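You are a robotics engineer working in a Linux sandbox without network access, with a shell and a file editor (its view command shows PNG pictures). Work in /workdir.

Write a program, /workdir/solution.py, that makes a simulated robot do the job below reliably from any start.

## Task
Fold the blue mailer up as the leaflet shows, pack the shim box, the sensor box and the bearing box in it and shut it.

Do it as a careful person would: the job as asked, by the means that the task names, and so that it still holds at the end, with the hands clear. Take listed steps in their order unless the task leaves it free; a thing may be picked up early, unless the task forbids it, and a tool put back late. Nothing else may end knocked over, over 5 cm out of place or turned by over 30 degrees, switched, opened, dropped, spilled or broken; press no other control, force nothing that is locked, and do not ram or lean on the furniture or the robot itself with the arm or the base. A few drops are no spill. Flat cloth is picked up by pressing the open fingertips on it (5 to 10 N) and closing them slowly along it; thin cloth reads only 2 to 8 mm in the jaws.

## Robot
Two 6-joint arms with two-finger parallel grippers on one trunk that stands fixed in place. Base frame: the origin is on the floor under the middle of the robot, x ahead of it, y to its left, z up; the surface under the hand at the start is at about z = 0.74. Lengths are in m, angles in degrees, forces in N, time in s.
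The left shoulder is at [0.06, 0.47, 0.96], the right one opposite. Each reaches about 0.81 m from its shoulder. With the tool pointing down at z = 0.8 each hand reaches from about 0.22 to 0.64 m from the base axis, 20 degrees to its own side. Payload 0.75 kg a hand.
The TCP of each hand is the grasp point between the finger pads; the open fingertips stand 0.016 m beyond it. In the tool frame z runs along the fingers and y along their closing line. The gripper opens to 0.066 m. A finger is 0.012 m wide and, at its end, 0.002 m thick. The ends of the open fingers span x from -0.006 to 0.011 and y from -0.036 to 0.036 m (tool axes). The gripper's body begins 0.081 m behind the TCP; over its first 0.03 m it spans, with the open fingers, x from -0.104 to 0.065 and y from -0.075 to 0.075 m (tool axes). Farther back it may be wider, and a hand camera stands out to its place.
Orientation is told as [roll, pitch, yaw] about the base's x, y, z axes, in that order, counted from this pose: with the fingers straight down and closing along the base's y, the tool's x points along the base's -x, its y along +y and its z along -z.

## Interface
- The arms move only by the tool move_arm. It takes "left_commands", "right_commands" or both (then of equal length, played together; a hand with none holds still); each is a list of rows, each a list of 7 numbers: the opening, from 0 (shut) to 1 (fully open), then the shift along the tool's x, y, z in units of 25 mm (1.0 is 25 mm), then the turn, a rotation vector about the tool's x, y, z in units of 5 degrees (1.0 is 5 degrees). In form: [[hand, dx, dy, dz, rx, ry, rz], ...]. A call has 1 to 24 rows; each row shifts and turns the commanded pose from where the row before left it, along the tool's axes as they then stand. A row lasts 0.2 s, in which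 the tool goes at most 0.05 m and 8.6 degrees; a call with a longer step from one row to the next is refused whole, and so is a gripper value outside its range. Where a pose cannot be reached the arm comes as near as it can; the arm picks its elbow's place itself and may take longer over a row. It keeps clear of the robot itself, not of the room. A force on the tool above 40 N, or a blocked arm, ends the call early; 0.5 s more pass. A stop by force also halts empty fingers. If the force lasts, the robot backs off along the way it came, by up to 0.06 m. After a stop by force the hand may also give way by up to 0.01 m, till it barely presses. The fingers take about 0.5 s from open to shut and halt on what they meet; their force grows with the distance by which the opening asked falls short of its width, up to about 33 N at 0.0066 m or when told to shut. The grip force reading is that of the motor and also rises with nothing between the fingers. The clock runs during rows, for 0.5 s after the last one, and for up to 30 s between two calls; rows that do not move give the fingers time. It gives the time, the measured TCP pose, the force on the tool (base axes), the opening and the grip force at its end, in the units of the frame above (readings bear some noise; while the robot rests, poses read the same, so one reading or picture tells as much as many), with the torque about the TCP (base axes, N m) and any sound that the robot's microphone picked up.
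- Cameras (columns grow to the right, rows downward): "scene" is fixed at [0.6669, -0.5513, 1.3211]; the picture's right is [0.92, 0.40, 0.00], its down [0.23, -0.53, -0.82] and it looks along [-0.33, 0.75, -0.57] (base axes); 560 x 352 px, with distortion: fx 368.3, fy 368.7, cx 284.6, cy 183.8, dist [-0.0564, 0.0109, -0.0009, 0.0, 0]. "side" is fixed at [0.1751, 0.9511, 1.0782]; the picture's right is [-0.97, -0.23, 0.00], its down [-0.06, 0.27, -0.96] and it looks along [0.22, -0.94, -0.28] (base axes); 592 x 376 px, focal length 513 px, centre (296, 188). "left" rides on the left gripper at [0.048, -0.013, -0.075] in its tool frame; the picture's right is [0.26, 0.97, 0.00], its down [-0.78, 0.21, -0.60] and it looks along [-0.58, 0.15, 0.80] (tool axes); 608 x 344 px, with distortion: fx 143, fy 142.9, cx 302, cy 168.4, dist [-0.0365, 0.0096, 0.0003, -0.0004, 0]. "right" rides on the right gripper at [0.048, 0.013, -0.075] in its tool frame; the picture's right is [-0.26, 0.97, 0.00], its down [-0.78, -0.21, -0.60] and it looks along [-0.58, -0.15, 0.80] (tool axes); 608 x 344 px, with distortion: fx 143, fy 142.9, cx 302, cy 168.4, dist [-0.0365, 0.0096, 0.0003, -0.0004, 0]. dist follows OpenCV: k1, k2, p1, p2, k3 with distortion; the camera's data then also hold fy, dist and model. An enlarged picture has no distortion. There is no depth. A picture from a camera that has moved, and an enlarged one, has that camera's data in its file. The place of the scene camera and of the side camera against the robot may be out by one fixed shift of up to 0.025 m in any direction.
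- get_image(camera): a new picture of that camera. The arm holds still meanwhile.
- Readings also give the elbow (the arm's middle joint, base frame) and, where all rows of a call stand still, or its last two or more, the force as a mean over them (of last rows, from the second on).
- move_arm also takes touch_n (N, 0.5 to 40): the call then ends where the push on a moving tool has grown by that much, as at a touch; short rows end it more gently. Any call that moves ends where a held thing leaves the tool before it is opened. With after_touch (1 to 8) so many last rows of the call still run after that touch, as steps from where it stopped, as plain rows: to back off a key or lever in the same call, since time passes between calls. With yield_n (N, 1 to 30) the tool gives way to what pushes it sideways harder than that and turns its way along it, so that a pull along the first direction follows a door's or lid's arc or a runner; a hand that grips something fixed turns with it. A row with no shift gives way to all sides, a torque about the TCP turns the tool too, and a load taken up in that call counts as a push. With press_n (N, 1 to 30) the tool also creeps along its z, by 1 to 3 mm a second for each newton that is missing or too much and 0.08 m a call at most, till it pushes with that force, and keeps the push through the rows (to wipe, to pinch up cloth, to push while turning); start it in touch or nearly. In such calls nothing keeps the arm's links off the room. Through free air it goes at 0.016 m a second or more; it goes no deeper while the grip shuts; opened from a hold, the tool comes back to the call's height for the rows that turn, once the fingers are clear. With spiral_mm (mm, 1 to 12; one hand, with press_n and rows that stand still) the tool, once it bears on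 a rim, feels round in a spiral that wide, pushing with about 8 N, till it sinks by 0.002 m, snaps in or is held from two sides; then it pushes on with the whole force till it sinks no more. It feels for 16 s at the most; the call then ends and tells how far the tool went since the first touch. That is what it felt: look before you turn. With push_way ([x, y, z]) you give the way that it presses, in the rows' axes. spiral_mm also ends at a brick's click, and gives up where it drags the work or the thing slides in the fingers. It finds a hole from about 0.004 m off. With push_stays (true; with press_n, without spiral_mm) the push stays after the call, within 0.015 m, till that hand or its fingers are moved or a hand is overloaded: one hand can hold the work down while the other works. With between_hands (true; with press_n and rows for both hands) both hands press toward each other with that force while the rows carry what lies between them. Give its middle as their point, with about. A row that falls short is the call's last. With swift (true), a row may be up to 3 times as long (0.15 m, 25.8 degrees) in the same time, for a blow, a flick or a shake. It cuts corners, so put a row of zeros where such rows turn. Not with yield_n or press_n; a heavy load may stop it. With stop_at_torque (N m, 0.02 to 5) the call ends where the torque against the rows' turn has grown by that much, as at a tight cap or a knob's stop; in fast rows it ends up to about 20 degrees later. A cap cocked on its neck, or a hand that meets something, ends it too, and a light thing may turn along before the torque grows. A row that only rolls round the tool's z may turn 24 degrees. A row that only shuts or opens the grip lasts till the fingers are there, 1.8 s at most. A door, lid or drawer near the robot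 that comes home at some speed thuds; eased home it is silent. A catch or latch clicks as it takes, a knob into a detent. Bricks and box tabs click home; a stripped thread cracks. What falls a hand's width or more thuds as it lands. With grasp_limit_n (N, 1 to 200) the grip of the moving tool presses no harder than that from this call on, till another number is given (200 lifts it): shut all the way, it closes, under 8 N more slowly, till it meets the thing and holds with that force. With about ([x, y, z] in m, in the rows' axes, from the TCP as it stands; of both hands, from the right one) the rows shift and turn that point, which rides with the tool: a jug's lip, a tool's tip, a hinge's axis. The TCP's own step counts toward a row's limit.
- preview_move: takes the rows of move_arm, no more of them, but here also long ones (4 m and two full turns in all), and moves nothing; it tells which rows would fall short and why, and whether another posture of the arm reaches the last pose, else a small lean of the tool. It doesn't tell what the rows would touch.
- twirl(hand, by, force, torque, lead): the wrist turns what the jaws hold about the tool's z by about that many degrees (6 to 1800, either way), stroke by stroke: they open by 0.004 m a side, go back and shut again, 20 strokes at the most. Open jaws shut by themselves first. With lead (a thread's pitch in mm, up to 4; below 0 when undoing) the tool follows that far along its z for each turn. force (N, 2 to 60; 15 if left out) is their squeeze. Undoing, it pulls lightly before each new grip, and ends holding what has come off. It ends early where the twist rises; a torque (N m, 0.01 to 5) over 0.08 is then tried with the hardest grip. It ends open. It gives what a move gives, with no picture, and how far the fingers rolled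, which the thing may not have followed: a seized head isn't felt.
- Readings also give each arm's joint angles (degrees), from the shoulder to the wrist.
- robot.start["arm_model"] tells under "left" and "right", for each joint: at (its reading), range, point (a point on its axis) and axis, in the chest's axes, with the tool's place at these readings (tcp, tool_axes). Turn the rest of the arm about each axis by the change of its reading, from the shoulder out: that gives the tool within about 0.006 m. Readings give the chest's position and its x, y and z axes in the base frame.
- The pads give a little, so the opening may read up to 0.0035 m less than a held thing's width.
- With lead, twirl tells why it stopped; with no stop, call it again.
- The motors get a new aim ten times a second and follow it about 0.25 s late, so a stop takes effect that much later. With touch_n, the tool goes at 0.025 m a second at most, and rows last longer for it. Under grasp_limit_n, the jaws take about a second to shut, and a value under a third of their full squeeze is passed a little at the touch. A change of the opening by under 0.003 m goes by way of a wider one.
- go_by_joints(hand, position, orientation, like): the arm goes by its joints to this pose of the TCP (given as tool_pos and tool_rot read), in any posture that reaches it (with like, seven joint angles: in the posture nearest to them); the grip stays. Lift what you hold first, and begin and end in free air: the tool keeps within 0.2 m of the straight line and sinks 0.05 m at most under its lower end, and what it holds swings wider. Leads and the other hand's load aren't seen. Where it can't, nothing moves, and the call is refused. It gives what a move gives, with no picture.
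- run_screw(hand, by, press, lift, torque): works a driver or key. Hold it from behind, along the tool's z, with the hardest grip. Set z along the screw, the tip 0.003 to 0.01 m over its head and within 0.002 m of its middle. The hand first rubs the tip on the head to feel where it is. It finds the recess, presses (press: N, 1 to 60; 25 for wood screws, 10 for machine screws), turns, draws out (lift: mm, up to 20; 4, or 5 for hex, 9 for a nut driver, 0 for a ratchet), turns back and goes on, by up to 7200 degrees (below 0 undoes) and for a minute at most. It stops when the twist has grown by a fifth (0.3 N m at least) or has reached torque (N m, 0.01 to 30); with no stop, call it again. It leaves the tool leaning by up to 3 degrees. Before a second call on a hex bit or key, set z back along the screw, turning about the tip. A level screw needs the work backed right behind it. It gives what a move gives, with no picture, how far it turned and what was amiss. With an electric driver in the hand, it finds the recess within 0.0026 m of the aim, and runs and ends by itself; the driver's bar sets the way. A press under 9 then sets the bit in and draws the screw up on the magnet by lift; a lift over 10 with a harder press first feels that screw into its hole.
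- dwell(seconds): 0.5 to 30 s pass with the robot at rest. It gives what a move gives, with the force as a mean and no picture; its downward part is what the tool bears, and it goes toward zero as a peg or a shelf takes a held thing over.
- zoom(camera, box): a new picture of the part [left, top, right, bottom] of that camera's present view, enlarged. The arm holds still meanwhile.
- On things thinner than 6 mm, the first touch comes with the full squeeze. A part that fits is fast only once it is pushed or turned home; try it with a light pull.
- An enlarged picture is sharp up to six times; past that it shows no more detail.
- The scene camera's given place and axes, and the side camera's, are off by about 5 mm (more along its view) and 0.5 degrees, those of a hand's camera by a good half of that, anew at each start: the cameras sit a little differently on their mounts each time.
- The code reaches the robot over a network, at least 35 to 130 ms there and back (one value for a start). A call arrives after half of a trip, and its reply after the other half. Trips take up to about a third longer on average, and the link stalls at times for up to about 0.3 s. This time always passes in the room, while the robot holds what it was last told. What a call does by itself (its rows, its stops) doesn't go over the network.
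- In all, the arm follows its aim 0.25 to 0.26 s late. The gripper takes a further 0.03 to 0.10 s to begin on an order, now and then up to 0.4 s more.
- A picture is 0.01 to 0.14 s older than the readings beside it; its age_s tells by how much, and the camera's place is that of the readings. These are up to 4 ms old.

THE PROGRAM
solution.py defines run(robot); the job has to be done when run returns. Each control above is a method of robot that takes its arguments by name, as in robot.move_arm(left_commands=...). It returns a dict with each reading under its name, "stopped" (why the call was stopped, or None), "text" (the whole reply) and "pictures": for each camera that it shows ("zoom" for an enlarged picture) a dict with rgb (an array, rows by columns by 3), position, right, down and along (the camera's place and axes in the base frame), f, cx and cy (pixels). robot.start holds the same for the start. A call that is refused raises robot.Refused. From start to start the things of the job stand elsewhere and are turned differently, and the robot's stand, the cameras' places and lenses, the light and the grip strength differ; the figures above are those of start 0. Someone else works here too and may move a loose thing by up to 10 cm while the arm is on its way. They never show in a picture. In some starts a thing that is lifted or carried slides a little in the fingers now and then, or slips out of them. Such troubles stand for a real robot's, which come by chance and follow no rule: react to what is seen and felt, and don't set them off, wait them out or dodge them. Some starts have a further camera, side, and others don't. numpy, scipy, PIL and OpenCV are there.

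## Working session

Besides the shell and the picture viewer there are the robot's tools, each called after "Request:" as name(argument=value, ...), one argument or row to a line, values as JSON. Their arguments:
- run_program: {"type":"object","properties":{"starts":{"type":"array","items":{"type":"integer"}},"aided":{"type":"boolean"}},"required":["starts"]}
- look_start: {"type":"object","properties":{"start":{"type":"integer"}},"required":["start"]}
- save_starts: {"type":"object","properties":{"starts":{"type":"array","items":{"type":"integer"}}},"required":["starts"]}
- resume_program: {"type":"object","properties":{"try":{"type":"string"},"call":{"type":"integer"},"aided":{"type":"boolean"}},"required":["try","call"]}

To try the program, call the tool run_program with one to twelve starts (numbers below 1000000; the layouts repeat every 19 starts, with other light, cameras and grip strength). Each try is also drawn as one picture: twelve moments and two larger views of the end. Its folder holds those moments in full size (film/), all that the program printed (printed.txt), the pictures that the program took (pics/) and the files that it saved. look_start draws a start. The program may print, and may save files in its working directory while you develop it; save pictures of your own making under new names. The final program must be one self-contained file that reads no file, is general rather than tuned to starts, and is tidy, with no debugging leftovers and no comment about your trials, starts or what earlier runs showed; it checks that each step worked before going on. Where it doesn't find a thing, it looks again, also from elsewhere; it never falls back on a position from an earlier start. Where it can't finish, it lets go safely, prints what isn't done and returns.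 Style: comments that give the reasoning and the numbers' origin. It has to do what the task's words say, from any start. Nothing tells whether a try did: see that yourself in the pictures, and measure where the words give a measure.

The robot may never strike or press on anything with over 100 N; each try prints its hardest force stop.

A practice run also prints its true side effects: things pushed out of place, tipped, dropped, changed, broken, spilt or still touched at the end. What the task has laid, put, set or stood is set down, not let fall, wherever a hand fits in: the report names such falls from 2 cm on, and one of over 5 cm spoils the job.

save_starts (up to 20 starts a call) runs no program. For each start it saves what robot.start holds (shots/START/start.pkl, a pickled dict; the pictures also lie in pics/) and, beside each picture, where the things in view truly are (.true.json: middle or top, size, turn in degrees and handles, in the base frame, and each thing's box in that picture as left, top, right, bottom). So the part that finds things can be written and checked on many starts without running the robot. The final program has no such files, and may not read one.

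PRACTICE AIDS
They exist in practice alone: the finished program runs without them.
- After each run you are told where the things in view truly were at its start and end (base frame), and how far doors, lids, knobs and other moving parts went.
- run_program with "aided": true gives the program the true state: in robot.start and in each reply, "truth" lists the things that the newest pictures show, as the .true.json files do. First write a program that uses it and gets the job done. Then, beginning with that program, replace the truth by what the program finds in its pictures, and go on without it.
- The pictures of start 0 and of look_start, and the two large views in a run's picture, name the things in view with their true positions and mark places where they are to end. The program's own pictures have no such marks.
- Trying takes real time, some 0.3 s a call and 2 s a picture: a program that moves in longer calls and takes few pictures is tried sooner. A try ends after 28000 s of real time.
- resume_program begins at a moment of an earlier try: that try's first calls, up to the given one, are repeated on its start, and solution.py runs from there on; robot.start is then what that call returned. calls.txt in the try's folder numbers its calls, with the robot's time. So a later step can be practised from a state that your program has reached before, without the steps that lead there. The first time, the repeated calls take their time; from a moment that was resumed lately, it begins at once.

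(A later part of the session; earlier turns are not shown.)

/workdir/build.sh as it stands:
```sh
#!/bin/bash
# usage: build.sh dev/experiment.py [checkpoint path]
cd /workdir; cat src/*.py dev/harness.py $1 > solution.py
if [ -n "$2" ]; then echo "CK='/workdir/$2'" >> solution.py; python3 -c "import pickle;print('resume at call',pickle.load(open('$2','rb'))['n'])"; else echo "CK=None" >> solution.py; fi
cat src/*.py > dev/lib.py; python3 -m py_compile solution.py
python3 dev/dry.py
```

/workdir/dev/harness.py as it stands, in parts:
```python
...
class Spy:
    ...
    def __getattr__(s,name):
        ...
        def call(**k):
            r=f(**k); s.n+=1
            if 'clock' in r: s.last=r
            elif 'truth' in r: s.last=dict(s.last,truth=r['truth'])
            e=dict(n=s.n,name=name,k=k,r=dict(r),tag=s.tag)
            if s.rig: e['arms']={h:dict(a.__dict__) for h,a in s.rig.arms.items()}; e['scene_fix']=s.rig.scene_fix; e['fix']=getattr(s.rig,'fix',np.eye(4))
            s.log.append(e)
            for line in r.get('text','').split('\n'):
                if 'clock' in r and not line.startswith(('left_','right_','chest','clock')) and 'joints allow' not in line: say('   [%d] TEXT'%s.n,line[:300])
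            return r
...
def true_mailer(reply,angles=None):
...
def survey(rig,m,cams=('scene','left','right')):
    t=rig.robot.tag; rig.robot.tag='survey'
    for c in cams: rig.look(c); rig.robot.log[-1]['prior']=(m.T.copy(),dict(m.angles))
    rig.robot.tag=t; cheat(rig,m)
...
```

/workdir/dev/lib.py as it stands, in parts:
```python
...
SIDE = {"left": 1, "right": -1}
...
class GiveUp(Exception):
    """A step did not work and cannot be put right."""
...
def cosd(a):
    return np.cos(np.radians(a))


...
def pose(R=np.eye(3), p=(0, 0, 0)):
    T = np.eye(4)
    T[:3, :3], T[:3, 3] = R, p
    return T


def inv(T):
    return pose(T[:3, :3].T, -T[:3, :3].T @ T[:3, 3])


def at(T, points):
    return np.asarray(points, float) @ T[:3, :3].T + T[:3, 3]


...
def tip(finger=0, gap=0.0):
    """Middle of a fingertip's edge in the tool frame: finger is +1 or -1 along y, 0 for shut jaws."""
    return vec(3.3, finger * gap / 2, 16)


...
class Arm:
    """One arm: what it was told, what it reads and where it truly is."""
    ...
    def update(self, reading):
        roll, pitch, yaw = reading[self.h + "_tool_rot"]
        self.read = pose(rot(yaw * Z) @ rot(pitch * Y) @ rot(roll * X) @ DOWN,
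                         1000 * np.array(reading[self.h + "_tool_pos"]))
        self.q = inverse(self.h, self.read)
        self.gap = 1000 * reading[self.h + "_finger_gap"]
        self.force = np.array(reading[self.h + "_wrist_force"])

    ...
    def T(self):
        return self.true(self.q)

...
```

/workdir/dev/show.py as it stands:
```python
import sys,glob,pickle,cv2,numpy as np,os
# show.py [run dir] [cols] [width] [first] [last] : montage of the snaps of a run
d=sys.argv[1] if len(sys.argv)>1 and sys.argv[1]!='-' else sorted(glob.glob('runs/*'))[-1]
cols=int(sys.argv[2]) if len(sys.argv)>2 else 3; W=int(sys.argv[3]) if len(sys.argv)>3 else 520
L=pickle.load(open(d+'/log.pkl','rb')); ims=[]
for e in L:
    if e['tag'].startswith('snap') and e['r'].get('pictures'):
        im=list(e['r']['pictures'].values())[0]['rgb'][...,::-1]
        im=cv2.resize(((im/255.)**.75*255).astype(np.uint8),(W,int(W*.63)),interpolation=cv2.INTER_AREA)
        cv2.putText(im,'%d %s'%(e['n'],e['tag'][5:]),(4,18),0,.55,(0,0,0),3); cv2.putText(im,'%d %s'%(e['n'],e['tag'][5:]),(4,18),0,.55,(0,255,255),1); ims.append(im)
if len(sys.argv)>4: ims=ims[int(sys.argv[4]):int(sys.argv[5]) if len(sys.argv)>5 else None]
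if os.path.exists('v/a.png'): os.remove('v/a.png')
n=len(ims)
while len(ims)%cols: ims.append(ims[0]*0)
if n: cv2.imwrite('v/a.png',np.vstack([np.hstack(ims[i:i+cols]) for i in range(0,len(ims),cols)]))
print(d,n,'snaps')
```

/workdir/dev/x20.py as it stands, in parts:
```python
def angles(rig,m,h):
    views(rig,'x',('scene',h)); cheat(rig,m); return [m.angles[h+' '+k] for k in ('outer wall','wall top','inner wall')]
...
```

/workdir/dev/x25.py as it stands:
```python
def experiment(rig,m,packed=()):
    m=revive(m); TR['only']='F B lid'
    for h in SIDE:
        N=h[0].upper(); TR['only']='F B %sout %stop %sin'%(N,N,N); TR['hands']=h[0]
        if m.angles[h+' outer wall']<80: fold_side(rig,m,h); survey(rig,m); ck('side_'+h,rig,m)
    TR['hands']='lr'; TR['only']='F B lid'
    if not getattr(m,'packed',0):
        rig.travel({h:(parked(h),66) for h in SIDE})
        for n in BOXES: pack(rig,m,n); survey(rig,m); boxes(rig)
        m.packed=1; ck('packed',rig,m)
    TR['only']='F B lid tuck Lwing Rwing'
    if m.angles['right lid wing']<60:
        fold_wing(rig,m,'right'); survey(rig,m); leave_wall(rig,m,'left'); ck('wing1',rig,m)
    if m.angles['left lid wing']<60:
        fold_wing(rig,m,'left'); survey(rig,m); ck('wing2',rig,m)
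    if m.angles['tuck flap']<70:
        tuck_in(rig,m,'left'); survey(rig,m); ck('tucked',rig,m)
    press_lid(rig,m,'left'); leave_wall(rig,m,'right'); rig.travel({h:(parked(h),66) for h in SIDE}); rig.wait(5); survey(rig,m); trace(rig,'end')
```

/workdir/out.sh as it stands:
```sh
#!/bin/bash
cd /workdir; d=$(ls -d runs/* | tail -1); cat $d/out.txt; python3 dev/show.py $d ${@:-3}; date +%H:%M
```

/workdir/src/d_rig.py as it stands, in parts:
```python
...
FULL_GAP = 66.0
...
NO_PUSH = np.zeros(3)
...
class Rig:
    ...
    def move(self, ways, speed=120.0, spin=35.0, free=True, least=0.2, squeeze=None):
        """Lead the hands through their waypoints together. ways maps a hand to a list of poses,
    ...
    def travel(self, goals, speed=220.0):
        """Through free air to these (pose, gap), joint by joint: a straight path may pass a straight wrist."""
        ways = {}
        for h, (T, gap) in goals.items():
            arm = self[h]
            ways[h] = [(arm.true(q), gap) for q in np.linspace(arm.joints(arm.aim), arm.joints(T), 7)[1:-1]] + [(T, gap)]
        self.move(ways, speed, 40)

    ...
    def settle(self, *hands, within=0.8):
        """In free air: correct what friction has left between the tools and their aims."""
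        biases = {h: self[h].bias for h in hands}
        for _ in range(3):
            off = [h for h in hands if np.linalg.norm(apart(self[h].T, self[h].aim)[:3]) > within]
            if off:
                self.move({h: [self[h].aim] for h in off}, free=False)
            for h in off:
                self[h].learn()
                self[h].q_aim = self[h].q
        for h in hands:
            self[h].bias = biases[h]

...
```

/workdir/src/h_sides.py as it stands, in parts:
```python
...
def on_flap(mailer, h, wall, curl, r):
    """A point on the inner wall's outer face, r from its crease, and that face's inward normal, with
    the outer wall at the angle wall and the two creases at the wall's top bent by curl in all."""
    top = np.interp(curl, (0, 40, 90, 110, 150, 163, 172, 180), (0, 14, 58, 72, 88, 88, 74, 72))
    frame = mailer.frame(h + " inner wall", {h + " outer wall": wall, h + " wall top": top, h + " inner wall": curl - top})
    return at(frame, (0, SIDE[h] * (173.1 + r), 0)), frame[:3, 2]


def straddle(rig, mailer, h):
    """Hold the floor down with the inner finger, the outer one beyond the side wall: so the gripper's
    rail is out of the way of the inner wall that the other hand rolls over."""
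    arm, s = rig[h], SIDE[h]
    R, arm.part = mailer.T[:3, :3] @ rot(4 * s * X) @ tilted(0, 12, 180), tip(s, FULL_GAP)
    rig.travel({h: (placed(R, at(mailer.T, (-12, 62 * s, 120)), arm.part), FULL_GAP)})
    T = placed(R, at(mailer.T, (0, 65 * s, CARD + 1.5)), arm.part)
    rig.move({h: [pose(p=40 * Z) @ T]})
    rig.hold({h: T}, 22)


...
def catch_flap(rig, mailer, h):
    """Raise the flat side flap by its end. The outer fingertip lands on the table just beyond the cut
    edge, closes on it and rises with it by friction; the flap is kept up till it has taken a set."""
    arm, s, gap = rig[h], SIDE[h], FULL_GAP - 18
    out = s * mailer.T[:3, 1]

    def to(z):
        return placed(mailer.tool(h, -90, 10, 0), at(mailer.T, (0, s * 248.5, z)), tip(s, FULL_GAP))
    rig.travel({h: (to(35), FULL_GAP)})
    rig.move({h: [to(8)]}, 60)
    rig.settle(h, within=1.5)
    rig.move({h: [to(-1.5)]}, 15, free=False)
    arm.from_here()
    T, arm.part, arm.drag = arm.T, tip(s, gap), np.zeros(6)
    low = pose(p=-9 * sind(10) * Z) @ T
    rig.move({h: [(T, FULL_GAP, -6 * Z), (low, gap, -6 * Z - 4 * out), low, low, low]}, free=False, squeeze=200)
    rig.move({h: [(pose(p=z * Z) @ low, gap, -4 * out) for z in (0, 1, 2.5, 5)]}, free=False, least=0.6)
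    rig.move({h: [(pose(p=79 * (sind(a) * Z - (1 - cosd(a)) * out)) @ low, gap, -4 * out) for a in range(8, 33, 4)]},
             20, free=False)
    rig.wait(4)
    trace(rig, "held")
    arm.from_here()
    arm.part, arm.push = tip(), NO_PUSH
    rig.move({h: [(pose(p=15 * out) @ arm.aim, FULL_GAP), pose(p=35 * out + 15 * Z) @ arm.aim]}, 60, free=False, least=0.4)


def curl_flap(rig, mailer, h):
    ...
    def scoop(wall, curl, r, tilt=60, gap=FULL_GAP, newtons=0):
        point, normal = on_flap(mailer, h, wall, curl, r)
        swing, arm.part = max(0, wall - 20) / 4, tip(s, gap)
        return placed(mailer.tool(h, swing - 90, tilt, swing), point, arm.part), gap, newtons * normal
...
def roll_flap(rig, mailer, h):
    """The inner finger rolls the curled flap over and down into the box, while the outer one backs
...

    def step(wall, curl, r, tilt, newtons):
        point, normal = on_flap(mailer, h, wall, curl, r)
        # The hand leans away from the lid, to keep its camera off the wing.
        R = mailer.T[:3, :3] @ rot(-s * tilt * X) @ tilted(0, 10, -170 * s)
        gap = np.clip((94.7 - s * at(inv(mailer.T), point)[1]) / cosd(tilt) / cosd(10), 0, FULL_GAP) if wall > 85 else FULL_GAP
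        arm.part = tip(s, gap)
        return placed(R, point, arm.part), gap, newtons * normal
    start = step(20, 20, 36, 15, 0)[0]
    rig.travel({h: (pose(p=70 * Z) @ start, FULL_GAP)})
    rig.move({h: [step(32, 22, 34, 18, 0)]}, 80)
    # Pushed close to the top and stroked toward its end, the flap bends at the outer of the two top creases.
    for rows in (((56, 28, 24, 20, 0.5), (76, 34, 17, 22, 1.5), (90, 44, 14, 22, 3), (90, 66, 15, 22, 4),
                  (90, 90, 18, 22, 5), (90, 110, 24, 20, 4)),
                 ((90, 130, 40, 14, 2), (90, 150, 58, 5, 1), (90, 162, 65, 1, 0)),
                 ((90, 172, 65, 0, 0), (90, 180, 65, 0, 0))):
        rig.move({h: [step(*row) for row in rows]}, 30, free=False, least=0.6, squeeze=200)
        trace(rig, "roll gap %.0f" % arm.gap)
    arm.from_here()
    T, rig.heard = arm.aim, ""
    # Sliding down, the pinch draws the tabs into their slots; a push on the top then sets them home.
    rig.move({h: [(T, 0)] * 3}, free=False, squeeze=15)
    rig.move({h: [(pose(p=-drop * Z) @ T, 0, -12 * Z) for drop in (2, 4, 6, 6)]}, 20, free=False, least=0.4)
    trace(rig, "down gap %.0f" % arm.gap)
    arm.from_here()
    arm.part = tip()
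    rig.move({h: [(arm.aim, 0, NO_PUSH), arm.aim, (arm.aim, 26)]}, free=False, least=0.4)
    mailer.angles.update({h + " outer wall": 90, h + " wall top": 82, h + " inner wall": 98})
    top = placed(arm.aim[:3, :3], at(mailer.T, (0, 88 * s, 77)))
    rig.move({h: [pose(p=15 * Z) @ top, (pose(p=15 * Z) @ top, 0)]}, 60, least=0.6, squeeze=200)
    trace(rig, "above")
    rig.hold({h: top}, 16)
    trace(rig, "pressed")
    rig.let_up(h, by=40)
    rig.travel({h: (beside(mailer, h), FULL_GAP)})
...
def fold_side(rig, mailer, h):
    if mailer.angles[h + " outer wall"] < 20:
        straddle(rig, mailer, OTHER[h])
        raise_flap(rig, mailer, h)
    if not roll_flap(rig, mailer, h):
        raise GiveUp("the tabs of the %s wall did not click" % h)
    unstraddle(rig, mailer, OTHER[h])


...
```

Request:
resume_program(
  try="068_start1",
  call=318,
  aided=true,
)

```text
start 1: the program ran to its end; ended at 744 s after 88 calls; force stops 1, the hardest at 40 N; side effects: spares box is still touched; picture: runs/070_start1/film.png
truly, at the start (base frame, m): blue mailer middle [0.298, -0.024, 0.741], turned -61.0 degrees; shim box middle [0.337, 0.45, 0.748], turned 135.0 degrees; blue mailer inside top [0.301, -0.022, 0.743], turned -61.0 degrees; sensor box middle [0.496, 0.313, 0.748], turned 99.0 degrees; bearing box middle [0.226, -0.379, 0.748], turned 143.0 degrees; blue mailer left lid wing middle [0.407, 0.16, 0.741], turned to 0.0 degrees (shut 90.0, open 0.0); blue mailer left back ear middle [0.323, 0.121, 0.741], turned to 0.0 degrees (shut 90.0, open 0.0); blue mailer right outer wall middle [0.36, -0.138, 0.741], turned to -0.0 degrees (shut 90.0, open 0.0); blue mailer right wall top middle [0.379, -0.173, 0.741], turned to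 0.0 degrees (shut 90.0, open 0.0); blue mailer right front ear middle [0.272, -0.169, 0.741], turned to -0.0 degrees (shut 90.0, open 0.0); blue mailer right back ear middle [0.433, -0.081, 0.741], turned to 0.0 degrees (shut 90.0, open 0.0); blue mailer left inner wall middle [0.198, 0.16, 0.741], turned to 0.0 degrees (shut 90.0, open 0.0); blue mailer right inner wall middle [0.398, -0.207, 0.741], turned to 0.0 degrees (shut 90.0, open 0.0); blue mailer front wall middle [0.216, -0.068, 0.741], turned to -0.0 degrees (shut 90.0, open 0.0); blue mailer left wall top middle [0.216, 0.125, 0.741], turned to 0.0 degrees (shut 90.0, open 0.0); blue mailer back wall middle [0.379, 0.021, 0.741], turned to -0.0 degrees (shut 90.0, open 0.0)
truly, at the end (base frame, m): blue mailer middle [0.436, -0.007, 0.741], turned -93.0 degrees; shim box middle [0.337, 0.45, 0.748], turned 135.0 degrees; blue mailer inside top [0.44, -0.008, 0.743], turned -93.0 degrees; sensor box middle [0.529, 0.213, 0.748], turned 90.0 degrees; bearing box middle [0.226, -0.379, 0.748], turned 143.0 degrees; blue mailer left outer wall middle [0.441, 0.086, 0.778], turned to 89.7 degrees (shut 90.0, open 0.0); blue mailer left inner wall middle [0.44, 0.079, 0.78], turned to 100.2 degrees (shut 90.0, open 0.0); blue mailer left front ear middle [0.405, 0.084, 0.779], turned to 89.6 degrees (shut 90.0, open 0.0); blue mailer left back ear middle [0.476, 0.081, 0.779], turned to 89.6 degrees (shut 90.0, open 0.0); blue mailer left wall top middle [0.44, 0.083, 0.815], turned to 79.1 degrees (shut 90.0, open 0.0); blue mailer front wall middle [0.375, -0.005, 0.777], turned to 82.9 degrees (shut 90.0, open 0.0); blue mailer back wall middle [0.497, -0.01, 0.778], turned to 82.9 degrees (shut 90.0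, open 0.0); blue mailer right wall top middle [0.43, -0.146, 0.802], turned to 39.5 degrees (shut 90.0, open 0.0); blue mailer right inner wall middle [0.431, -0.113, 0.821], turned to 63.3 degrees (shut 90.0, open 0.0); blue mailer left lid wing middle [0.527, 0.097, 0.864], turned to 0.9 degrees (shut 90.0, open 0.0); blue mailer right outer wall middle [0.431, -0.123, 0.77], turned to 51.9 degrees (shut 90.0, open 0.0)
truly, parts that move: blue mailer left lid wing turns from 90 (shut) to 0 (open) degrees: 0 at the start, 0 to 1.1 on the way, 0.9 at the end; blue mailer left back ear turns from 90 (shut) to 0 (open) degrees: 0 at the start, 0 to 119.2 on the way, 89.6 at the end; blue mailer right outer wall turns from 90 (shut) to 0 (open) degrees: -0 at the start, -0 to 92.8 on the way, 51.9 at the end; blue mailer right wall top turns from 90 (shut) to 0 (open) degrees: 0 at the start, -1.4 to 74.4 on the way, 39.5 at the end; blue mailer right front ear turns from 90 (shut) to 0 (open) degrees: -0 at the start, -0 to 119.1 on the way, 89 at the end; blue mailer right back ear turns from 90 (shut) to 0 (open) degrees: 0 at the start, 0 to 126.7 on the way, 89 at the end; blue mailer left inner wall turns from 90 (shut) to 0 (open) degrees: 0 at the start, 0 to 110.7 on the way, 100.2 at the end; blue mailer right inner wall turns from 90 (shut) to 0 (open) degrees: 0 at the start, -0.1 to 110.3 on the way, 63.3 at the end
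```

```bash
cd /workdir && ./out.sh
```

```text
roll gap 34 t590 l[3 66 73] e[-3 -2 -3] M(432,-11,0 y-4 t0) F=82 Lout=92 Ltop=78 Lin=25
roll gap 30 t593 l[3 66 17] e[-3 0 -3] M(432,-11,0 y-4 t0) F=83 B=84 Lout=89 Ltop=81 Lin=82
roll gap 11 t595 l[0 85 14] e[-2 2 -2] M(433,-12,0 y-4 t0) F=83 B=84 Lout=90 Ltop=69 Lin=111
down gap 10 t598 l[1 84 10] e[0 0 -2] M(433,-12,0 y-4 t0) F=83 B=84 Lout=90 Ltop=74 Lin=106
above t603 l[-1 89 96] e[0 0 -4] M(433,-12,0 y-4 t0) F=83 Lout=90 Ltop=74 Lin=105
   [330] TEXT heard: click, click
pressed t606 l[-2 89 78] e[0 0 0] M(433,-12,0 y-4 t0) F=83 Lout=90 Ltop=80 Lin=100
side_left t616 l[-36 201 150] e[-1 0 0] M(433,-12,0 y-4 t0) Lout=90 Ltop=79 Lin=100
CHECKPOINT side_left call 339 t=616
held t643 r[-6 -215 46] e[5 -13 -4] M(433,-12,0 y-4 t0) F=83 B=84 Rout=0 Rtop=-1 Rin=2
caught t645 r[-7 -228 67] e[1 1 0] M(433,-12,0 y-4 t0) F=83 B=84 Rout=0 Rtop=-1 Rin=2
held t662 r[-7 -215 47] e[6 -14 -4] M(433,-11,0 y-4 t0) F=83 B=84 Rout=0 Rtop=-1 Rin=2
caught t663 r[-10 -227 68] e[3 1 -1] M(433,-11,0 y-4 t0) F=83 B=84 Rout=0 Rtop=-1 Rin=2
held t680 r[-4 -219 47] e[3 -9 -4] M(433,-10,0 y-4 t0) F=83 B=84 Rout=7 Rtop=15 Rin=23
caught t682 r[-5 -230 66] e[1 0 0] M(433,-10,0 y-4 t0) F=83 B=84 Rout=0 Rtop=5 Rin=10
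held t701 r[-2 -56 113] e[2 -3 1] M(433,-11,0 y-4 t0) Rout=91 Rtop=22 Rin=27
curled_right t706 r[-1 -256 154] e[0 2 -1] M(433,-11,0 y-4 t0) F=83 B=84 Rtop=10 Rin=13
CHECKPOINT curled_right call 390 t=706
roll gap 34 t721 r[4 -65 73] e[-4 2 -3] M(434,-11,0 y-4 t0) Rout=93 Rtop=74 Rin=25
   [395] TEXT stops so far: 1, the hardest at 40 N
   [395] TEXT stopped in row 8 (right hand): the force on the tool passed its limit at 40 N (the readings are from after the stop); the commanded pose is now the measured one
   [396] TEXT stops so far: 1, the hardest at 40 N
roll gap 31 t726 r[-6 -67 12] e[2 1 2] M(437,-9,0 y-3 t0) F=83 Rout=89 Rtop=71 Rin=93
   [397] TEXT stops so far: 1, the hardest at 40 N
roll gap 11 t728 r[-8 -86 8] e[3 -2 3] M(437,-8,0 y-3 t0) F=83 Rout=90 Rtop=70 Rin=110
   [398] TEXT stops so far: 1, the hardest at 40 N
   [399] TEXT stops so far: 1, the hardest at 40 N
down gap 10 t731 r[-8 -87 5] e[0 0 -2] M(437,-8,0 y-3 t0) F=83 Rout=90 Rtop=72 Rin=109
   [400] TEXT stops so far: 1, the hardest at 40 N
   [401] TEXT stops so far: 1, the hardest at 40 N
above t737 r[-5 -92 91] e[0 1 1] M(436,-8,0 y-3 t0) Rout=53 Rtop=40 Rin=63
   [402] TEXT stops so far: 1, the hardest at 40 N
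   [403] TEXT stops so far: 1, the hardest at 40 N
   [404] TEXT stops so far: 1, the hardest at 40 N
pressed t740 r[-6 -91 78] e[0 0 0] M(436,-7,0 y-3 t0) Rout=52 Rtop=44 Rin=72
   [405] TEXT stops so far: 1, the hardest at 40 N
   [406] TEXT stops so far: 1, the hardest at 40 N
Traceback (most recent call last):
  File "solution.py", line 1307, in run
    try: experiment(rig,**state)
         ~~~~~~~~~~^^^^^^^^^^^^^
  File "solution.py", line 1377, in experiment
    if m.angles[h+' outer wall']<80: fold_side(rig,m,h); survey(rig,m); ck('side_'+h,rig,m)
                                     ~~~~~~~~~^^^^^^^^^
  File "solution.py", line 1086, in fold_side
    raise GiveUp("the tabs of the %s wall did not click" % h)
<run_path>.GiveUp: the tabs of the right wall did not click

runs/070_start1 0 snaps
15:11
```

```bash
cd /workdir && python3 - <<'E'
import pickle
for run,a,b,h in (('068',308,333,'left'),('070',386,401,'right')):
  L=pickle.load(open('runs/%s_start1/log.pkl'%run,'rb'))
  for e in L:
    r=e['r']
    if a<=e['n']<=b and 'clock' in r:
        t={x['name'][12:]:x.get('now') for x in r['truth']}
        print(e['n'],[t.get(k) and round(t.get(k)) for k in (h+' front ear',h+' back ear',h+' outer wall',h+' wall top',h+' inner wall','front wall','back wall')],r[h+'_wrist_force'],round(1000*r[h+'_finger_gap'],1),round(e['arms'][h]['aim_gap']),r[h+'_grip_force'])
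E
```

```text
308 [None, None, 0, -1, 8, 82, 86] [-7.6, 1.7, 4.7] 66.0 66 0.1
309 [None, None, 0, -1, 8, 82, 86] [6.5, -1.0, -6.8] 66.0 66 0.1
310 [None, None, 1, 0, 8, 82, 86] [-6.0, 1.9, 4.4] 66.0 66 0.0
311 [102, 102, 88, 6, 15, 82, None] [-4.7, 5.5, 3.3] 35.3 35 0.0
312 [102, 103, 91, 22, 27, None, None] [-5.4, 5.9, 4.2] 5.3 5 0.0
313 [102, 103, 91, 23, 27, None, None] [-4.3, 5.1, 3.4] 5.3 5 0.0
314 [None, None, 50, 10, 13, 82, 86] [-7.4, 2.1, 2.7] 0.0 0 25.7
315 [None, None, None, 10, 13, 82, 86] [-0.4, -0.4, -6.5] 0.0 0 25.9
319 [None, None, 50, 10, 13, 82, 86] [5.0, -2.0, -4.0] 66.0 66 0.0
320 [None, None, 50, 10, 13, 82, 86] [1.8, -0.2, 3.3] 66.0 66 0.1
321 [102, None, 65, 10, 13, 82, 86] [-6.0, 5.7, 1.3] 66.0 66 0.0
322 [102, 103, 81, 11, 14, 82, None] [-7.3, 5.9, 1.8] 66.0 66 0.1
323 [103, 115, 92, 21, 20, 82, None] [-7.5, 10.5, 2.1] 12.7 13 0.2
324 [105, 121, 92, 39, 24, 82, None] [-7.1, 7.7, 5.9] 20.1 21 0.1
325 [103, 112, 92, 65, 24, 82, None] [-5.3, 5.3, 5.8] 28.2 28 1.4
326 [102, 110, 92, 78, 27, 82, None] [-8.1, 7.5, 8.1] 34.4 34 0.3
327 [90, 92, 88, 76, 57, 82, 85] [-6.4, 7.1, 3.2] 41.8 42 0.4
328 [90, 90, 89, 83, 70, 82, 85] [-6.7, 7.6, 3.5] 37.5 39 1.3
329 [90, 90, 89, 82, 82, 83, 85] [-7.9, 10.5, 3.9] 28.5 30 1.0
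330 [90, 90, 90, 69, 110, 83, 85] [0.6, -0.3, 0.2] 19.5 19 0.0
331 [90, 90, 90, 69, 110, 83, 85] [2.4, -0.6, 2.7] 19.5 19 0.1
332 [90, 90, 90, 70, 110, 83, 84] [10.0, -13.3, -5.2] 10.9 10 7.0
333 [90, 90, 90, 70, 110, 83, 84] [5.4, -7.2, 0.9] 10.2 0 15.1
386 [102, None, 50, 10, 13, 83, 84] [0.6, 1.3, 2.9] 0.0 0 25.8
387 [None, None, None, 10, 13, 83, 84] [0.2, 1.2, -5.7] 0.0 0 25.9
391 [None, None, 50, 10, 13, 83, 84] [1.6, 1.1, -4.5] 66.0 66 0.1
392 [102, None, 50, 10, 13, 83, 84] [1.6, 0.3, 3.9] 66.0 66 0.0
393 [119, 127, 93, 32, 22, None, None] [-7.0, -9.8, 5.0] 15.5 16 0.0
394 [116, 123, 93, 74, 25, None, None] [-8.5, -9.8, 12.4] 33.5 34 0.3
395 [113, 114, 92, 40, 78, 83, None] [3.3, 4.6, 4.0] 40.3 30 6.9
396 [89, 89, 89, 71, 93, 83, None] [-4.5, -6.6, 3.8] 30.7 30 0.4
397 [90, 90, 90, 70, 110, 83, None] [9.5, 11.9, -0.1] 10.9 10 10.6
398 [90, 90, 90, 70, 110, 83, None] [7.4, 9.4, -0.9] 10.2 0 15.9
399 [90, 90, 90, 72, 109, 83, None] [-0.1, -1.2, 21.4] 10.5 0 15.7
400 [90, 90, 90, 68, 107, 83, None] [2.0, 2.4, 4.2] 26.0 26 0.7
401 [88, 88, 53, 40, 63, None, None] [0.4, -0.3, -5.0] 0.0 0 25.5
```

View /workdir/runs/070_start1/film/11_744s.png

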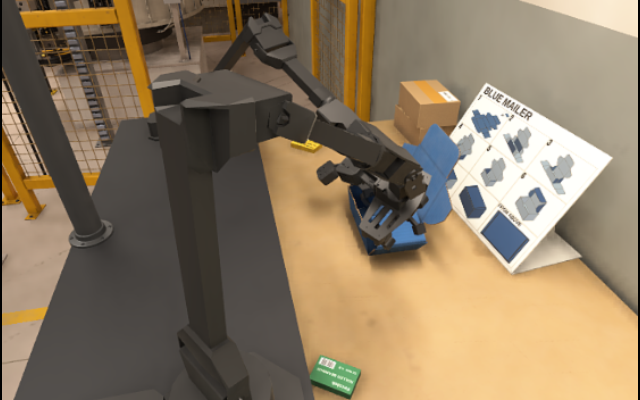

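```bash
cd /workdir && cat > dev/catchlog.py <<'E'
import pickle,sys
sys.path.insert(0,'/workdir/dev')
from lib import *
exec(open('/workdir/dev/harness.py').read())
def go(run,h):
  L=pickle.load(open('/workdir/runs/%s/log.pkl'%run,'rb')); s=SIDE[h]
  for i,e in enumerate(L):
    if 'clock' in e['r'] and abs(e['arms'][h]['aim_gap']-48)<.01 and L[i-1]['arms'][h]['aim_gap']>65:
        o=''
        for f in L[i-1:i+3]:
            a=Arm.__new__(Arm); a.__dict__.update(f['arms'][h]); a.update(f['r']); M=f['fix']@true_mailer(f['r']).T
            t={x['name'][12:]:x.get('now') for x in f['r']['truth']}
            p=at(inv(M)@a.T,tip(s,a.gap)); F=M[:3,:3].T@a.force
            o+=' | y%.1f z%.1f Fy%.0f Fz%.0f a%.1f'%(s*p[1],p[2],s*F[1],F[2],sum(t.get(h+k) or 0 for k in (' outer wall',' wall top',' inner wall')))
        print(run[:3],h[0],e['n'],o)
for r in sys.argv[1:]:
    for h in SIDE: go(r,h)
E
python3 dev/catchlog.py 066_start1 067_start1 068_start1 070_start1 | head -12
```

```text
066 l 314  | y248.0 z0.7 Fy2 Fz9 a0.6 | y243.2 z0.9 Fy8 Fz10 a0.0 | y243.2 z3.4 Fy6 Fz-7 a0.9 | y213.6 z60.8 Fy5 Fz-2 a54.8
067 l 285  | y248.2 z0.7 Fy1 Fz12 a0.5 | y243.2 z0.8 Fy8 Fz10 a0.0 | y242.9 z2.7 Fy4 Fz-6 a0.8 | y213.3 z60.9 Fy6 Fz-1 a55.4
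067 r 347  | y212.7 z3.4 Fy4 Fz20 a-0.4 | y203.6 z3.6 Fy5 Fz12 a-0.5 | y193.0 z7.1 Fy-1 Fz-6 a-0.8 | y170.8 z58.4 Fy0 Fz-7 a-0.8
067 r 359  | y248.8 z0.9 Fy4 Fz12 a-0.8 | y244.4 z0.8 Fy7 Fz13 a-5.3 | y243.7 z2.9 Fy7 Fz-6 a-7.9 | y228.2 z56.4 Fy4 Fz-5 a-34.9
067 r 370  | y248.8 z0.9 Fy3 Fz16 a-16.0 | y241.7 z1.0 Fy6 Fz15 a-14.8 | y234.8 z5.7 Fy-0 Fz-6 a-21.7 | y204.9 z56.0 Fy-0 Fz-7 a-20.2
067 r 383  | y246.7 z1.0 Fy1 Fz13 a-17.8 | y239.3 z0.8 Fy9 Fz15 a-17.1 | y236.0 z5.3 Fy3 Fz-6 a-21.2 | y203.2 z55.7 Fy0 Fz-7 a-20.1
067 r 394  | y246.9 z1.0 Fy2 Fz12 a-16.5 | y240.6 z0.9 Fy12 Fz15 a-15.8 | y236.2 z6.0 Fy2 Fz-7 a-20.9 | y204.3 z56.9 Fy-1 Fz-6 a-22.5
068 l 289  | y249.3 z0.8 Fy5 Fz12 a0.5 | y243.1 z1.0 Fy6 Fz10 a0.0 | y243.3 z4.1 Fy4 Fz-6 a1.2 | y212.6 z42.5 Fy1 Fz-7 a-0.6
068 l 300  | y249.9 z0.7 Fy5 Fz11 a-0.6 | y243.3 z0.8 Fy10 Fz12 a-0.5 | y243.1 z3.5 Fy3 Fz-7 a1.3 | y229.5 z45.1 Fy6 Fz-4 a36.9
070 r 348  | y249.2 z0.8 Fy-1 Fz13 a0.0 | y244.1 z0.7 Fy8 Fz11 a-0.1 | y244.0 z4.6 Fy3 Fz-7 a1.3 | y216.3 z45.1 Fy-1 Fz-6 a0.6
070 r 359  | y249.1 z1.0 Fy-0 Fz10 a0.5 | y244.4 z0.8 Fy9 Fz14 a0.0 | y244.1 z5.0 Fy5 Fz-7 a3.2 | y215.0 z45.6 Fy-0 Fz-6 a1.0
070 r 370  | y248.0 z0.8 Fy-1 Fz11 a1.1 | y244.2 z0.8 Fy7 Fz9 a0.7 | y243.7 z3.9 Fy6 Fz-7 a3.1 | y223.6 z44.8 Fy3 Fz-5 a44.0
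```

```bash
cd /workdir && python3 - <<'E'
p='src/h_sides.py'; s=open(p).read()
s=s.replace("(low, gap, -6 * Z - 4 * out)","(low, gap, -6 * Z - 6 * out)").replace("(pose(p=z * Z) @ low, gap, -4 * out) for z in","(pose(p=z * Z) @ low, gap, -7 * out) for z in")
s=s.replace("@ low, gap, -4 * out) for a in range(8, 33, 4)]","@ low, gap, -min(7, 11 - a / 4) * out)\n                  for a in range(8, 33, 4)]")
s=s.replace('''        point, normal = on_flap(mailer, h, wall, curl, r)
        # The hand leans''','''        point, normal = on_flap(mailer, h, wall, max(curl, curled), r)
        _, y, z = at(inv(mailer.T), point)
        # The hand leans''')
s=s.replace('''        gap = np.clip((94.7 - s * at(inv(mailer.T), point)[1]) / cosd(tilt) / cosd(10), 0, FULL_GAP) if wall > 85 else FULL_GAP
''','''        gap = min((94.7 + z * cosd(wall) - s * y) / cosd(tilt) / cosd(10), FULL_GAP) if curl > 100 else 40
''')
s=s.replace('''    arm, s = rig[h], SIDE[h]

    def step(wall, curl''','''    arm, s = rig[h], SIDE[h]
    curled = min(mailer.angles[h + " wall top"] + mailer.angles[h + " inner wall"], 90)

    def step(wall, curl''')
s=s.replace("    start = step(20, 20, 36, 15, 0)[0]\n    rig.travel({h: (pose(p=70 * Z) @ start, FULL_GAP)})\n    rig.move({h: [step(32, 22, 34, 18, 0)]}, 80)",
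"    start = step(30, 22, 10 if curled > 60 else 34, 18, 0)[0]\n    rig.travel({h: (pose(p=70 * Z + 15 * s * mailer.T[:3, 1]) @ start, 40)})\n    rig.move({h: [start]}, 80)")
a=s.index("    for rows in (((56"); b=s.index("        rig.move({h: [step(*row) for row")
s=s[:a]+'''    # The outer wall is left 2 to 4 degrees short of upright: leaning in, it would wedge the ears under the flap.
    for rows in (((56, 28, 24, 20, 0.5), (76, 34, 17, 22, 1.5), (88, 44, 14, 22, 2.5), (88, 66, 15, 22, 3.5),
                  (88, 90, 18, 22, 4), (87, 110, 24, 20, 3)),
                 ((86, 130, 40, 14, 1.5), (86, 150, 56, 5, 1), (87, 164, 60, 1, 0)),
                 ((89, 173, 61, 0, 0), (90, 180, 61, 0, 0))):
'''+s[b:]
s=s.replace("squeeze=15)","squeeze=18)").replace("0, -12 * Z) for drop in (2, 4, 6, 6)]","0, -14 * Z) for drop in (2, 4, 6, 6)]")
s=s.replace("    rig.move({h: [(arm.aim, 0, NO_PUSH), arm.aim, (arm.aim, 26)]}, free=False, least=0.4)","    rig.move({h: [(arm.aim, 0, -5 * Z), (arm.aim, 24), (arm.aim, 24, NO_PUSH)]}, free=False, least=0.6)")
s=s.replace('''    if not roll_flap(rig, mailer, h):
        raise GiveUp("the tabs of the %s wall did not click" % h)
''','''    for _ in range(3):
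        if roll_flap(rig, mailer, h):
            break
        survey(rig, mailer)
    else:
        raise GiveUp("the tabs of the %s wall did not click" % h)
''')
open(p,'w').write(s)
p='dev/harness.py'; s=open(p).read()
s=s.replace("'joints allow' not in line","'joints allow' not in line and 'stops so far' not in line").replace("line[:300]","line[:90]")
open(p,'w').write(s)
E
./build.sh dev/x25.py runs/070_start1/ck_side_left.pkl | tail -c 300
```

```text
resume at call 339
dry: 274 s roll_flap:1063 r rail/o_rail 10; roll_flap:1076 r f-1/Rbe 0,f-1/Rfe 3; set_down:1159 l rail/lid 2; pick:1151 r rail/plate 9
```

Request:
resume_program(
  try="070_start1",
  call=339,
  aided=true,
)

```text
start 1: the program ran to its end; ended at 816 s after 115 calls; force stops 0; side effects: none; picture: runs/071_start1/film.png
truly, at the start (base frame, m): blue mailer middle [0.298, -0.024, 0.741], turned -61.0 degrees; shim box middle [0.337, 0.45, 0.748], turned 135.0 degrees; blue mailer inside top [0.301, -0.022, 0.743], turned -61.0 degrees; sensor box middle [0.496, 0.313, 0.748], turned 99.0 degrees; bearing box middle [0.226, -0.379, 0.748], turned 143.0 degrees; blue mailer left lid wing middle [0.407, 0.16, 0.741], turned to 0.0 degrees (shut 90.0, open 0.0); blue mailer left back ear middle [0.323, 0.121, 0.741], turned to 0.0 degrees (shut 90.0, open 0.0); blue mailer right outer wall middle [0.36, -0.138, 0.741], turned to -0.0 degrees (shut 90.0, open 0.0); blue mailer right wall top middle [0.379, -0.173, 0.741], turned to 0.0 degrees (shut 90.0, open 0.0); blue mailer right front ear middle [0.272, -0.169, 0.741], turned to -0.0 degrees (shut 90.0, open 0.0); blue mailer right back ear middle [0.433, -0.081, 0.741], turned to 0.0 degrees (shut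 90.0, open 0.0); blue mailer left inner wall middle [0.198, 0.16, 0.741], turned to 0.0 degrees (shut 90.0, open 0.0); blue mailer right inner wall middle [0.398, -0.207, 0.741], turned to 0.0 degrees (shut 90.0, open 0.0); blue mailer front wall middle [0.216, -0.068, 0.741], turned to -0.0 degrees (shut 90.0, open 0.0); blue mailer left wall top middle [0.216, 0.125, 0.741], turned to 0.0 degrees (shut 90.0, open 0.0); blue mailer back wall middle [0.379, 0.021, 0.741], turned to -0.0 degrees (shut 90.0, open 0.0)
truly, at the end (base frame, m): shim box middle [0.44, -0.007, 0.751], turned -3.0 degrees; sensor box middle [0.529, 0.213, 0.748], turned 90.0 degrees; bearing box middle [0.226, -0.379, 0.748], turned 143.0 degrees; blue mailer right wall top middle [0.43, -0.097, 0.815], turned to 79.3 degrees (shut 90.0, open 0.0); blue mailer right lid wing middle [0.512, -0.121, 0.865], turned to 1.0 degrees (shut 90.0, open 0.0); blue mailer left wall top middle [0.441, 0.083, 0.815], turned to 79.2 degrees (shut 90.0, open 0.0); blue mailer right outer wall middle [0.43, -0.101, 0.778], turned to 89.7 degrees (shut 90.0, open 0.0); blue mailer left lid wing middle [0.526, 0.097, 0.865], turned to 0.9 degrees (shut 90.0, open 0.0); blue mailer right inner wall middle [0.43, -0.093, 0.78], turned to 100.0 degrees (shut 90.0, open 0.0); blue mailer left outer wall middle [0.441, 0.086, 0.778], turned to 89.7 degrees (shut 90.0, open 0.0); blue mailer left inner wall middle [0.441, 0.079, 0.78], turned to 100.1 degrees (shut 90.0, open 0.0); blue mailer right back ear middle [0.465, -0.099, 0.779], turned to 89.5 degrees (shut 90.0, open 0.0); blue mailer left back ear middle [0.476, 0.081, 0.779], turned to 89.5 degrees (shut 90.0, open 0.0); blue mailer front wall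 middle [0.375, -0.004, 0.777], turned to 83.4 degrees (shut 90.0, open 0.0); blue mailer lid middle [0.52, -0.012, 0.865], turned to -15.6 degrees (shut 90.0, open 0.0); blue mailer tuck flap middle [0.552, -0.014, 0.947], turned to -0.4 degrees (shut 90.0, open 0.0)
truly, parts that move: blue mailer left lid wing turns from 90 (shut) to 0 (open) degrees: 0 at the start, 0 to 1.1 on the way, 0.9 at the end; blue mailer left back ear turns from 90 (shut) to 0 (open) degrees: 0 at the start, 0 to 119.2 on the way, 89.5 at the end; blue mailer right outer wall turns from 90 (shut) to 0 (open) degrees: -0 at the start, -0 to 92.1 on the way, 89.7 at the end; blue mailer right wall top turns from 90 (shut) to 0 (open) degrees: 0 at the start, 0 to 87.7 on the way, 79.3 at the end; blue mailer right front ear turns from 90 (shut) to 0 (open) degrees: -0 at the start, -0 to 107.5 on the way, 89.5 at the end; blue mailer right back ear turns from 90 (shut) to 0 (open) degrees: 0 at the start, 0 to 114.1 on the way, 89.5 at the end; blue mailer left inner wall turns from 90 (shut) to 0 (open) degrees: 0 at the start, 0 to 110.7 on the way, 100.1 at the end; blue mailer right inner wall turns from 90 (shut) to 0 (open) degrees: 0 at the start, -1 to 109.8 on the way, 100 at the end
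```

```bash
cd /workdir && ./out.sh
```

```text
held t643 r[-4 -219 47] e[3 -11 -4] M(433,-11,0 y-4 t0) F=83 B=84 Rout=0 Rtop=1 Rin=-1
caught t645 r[-4 -231 67] e[0 0 -1] M(433,-11,0 y-4 t0) F=83 B=84 Rout=0 Rtop=1 Rin=-1
held t662 r[-6 -217 45] e[5 -11 -2] M(434,-10,0 y-4 t0) F=83 B=84 Rout=0 Rtop=1 Rin=-1
caught t664 r[-8 -230 65] e[2 2 -1] M(434,-10,0 y-4 t0) F=83 B=84 Rout=0 Rtop=1 Rin=-1
held t680 r[-5 -217 46] e[5 -11 -3] M(434,-9,0 y-4 t0) F=83 B=84 Rout=0 Rtop=1 Rin=0
caught t682 r[-5 -228 65] e[0 0 0] M(434,-9,0 y-4 t0) F=83 B=84 Rout=0 Rtop=1 Rin=0
held t699 r[-4 -219 46] e[4 -10 -3] M(434,-9,0 y-4 t0) F=83 B=84 Rout=0 Rtop=1 Rin=0
caught t701 r[-3 -232 65] e[-1 2 1] M(434,-9,0 y-4 t0) F=83 B=84 Rout=0 Rtop=1 Rin=0
held t718 r[0 -229 45] e[-1 2 -2] M(434,-8,0 y-4 t0) F=83 B=84 Rout=0 Rtop=20 Rin=18
caught t719 r[-1 -240 63] e[1 0 1] M(434,-8,0 y-4 t0) F=83 B=84 Rout=0 Rtop=6 Rin=5
held t738 r[-4 -56 113] e[4 -3 1] M(434,-8,0 y-4 t0) Rout=92 Rtop=29 Rin=19
curled_right t744 r[1 -254 154] e[0 -1 -1] M(434,-8,0 y-4 t0) F=83 B=84 Rtop=14 Rin=8
CHECKPOINT curled_right call 412 t=744
roll gap 34 t758 r[2 -68 73] e[-2 1 -1] M(435,-8,0 y-4 t0) Rout=92 Rtop=81 Rin=20
roll gap 26 t760 r[2 -71 21] e[-2 2 -2] M(435,-8,0 y-4 t0) F=83 Rout=90 Rtop=88 Rin=77
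roll gap 11 t762 r[-2 -87 18] e[-1 0 -3] M(436,-7,0 y-3 t0) F=83 Rout=90 Rtop=70 Rin=110
down gap 10 t766 r[-2 -86 14] e[0 0 -2] M(436,-7,0 y-3 t0) F=83 Rout=90 Rtop=80 Rin=101
   [421] TEXT heard: click, click
above t772 r[-4 -87 92] e[2 -2 0] M(436,-7,0 y-4 t0) Rout=90 Rtop=79 Rin=100
pressed t775 r[-9 -84 70] e[3 -1 3] M(436,-7,0 y-4 t0) F=83 Rout=90 Rtop=79 Rin=100
side_right t784 r[-38 -199 151] e[0 -1 -1] M(435,-7,0 y-3 t0) Rout=90 Rtop=79 Rin=100
CHECKPOINT side_right call 433 t=784
picked gap 51.5 t796 l[-127 452 34] e[2 -1 2] r[-108 -344 220] e[4 2 0] M(435,-7,0 y-3 t0) F=83
set gap 51.8 t807 l[5 0 8] e[-1 0 -1] r[-109 -345 220] e[4 3 0] M(435,-7,0 y-3 t0) F=83 B=84
Traceback (most recent call last):
  File "solution.py", line 1315, in run
    try: experiment(rig,**state)
         ~~~~~~~~~~^^^^^^^^^^^^^
  File "solution.py", line 1389, in experiment
    for n in BOXES: pack(rig,m,n); survey(rig,m); boxes(rig)
                                   ~~~~~~^^^^^^^
  File "solution.py", line 1365, in survey
    rig.robot.tag=t; cheat(rig,m)
                     ~~~~~^^^^^^^
  File "solution.py", line 1337, in cheat
    t=true_mailer(rig.robot.last,m.angles); m.T=rig.fix@t.T; m.angles=t.angles
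  File "solution.py", line 1326, in true_mailer
    tr={t['name']:t for t in reply['truth']}; m=tr['blue mailer']; M=Mailer(np.eye(4))
                                                ~~^^^^^^^^^^^^^^^
KeyError: 'blue mailer'

runs/071_start1 0 snaps
15:24
```

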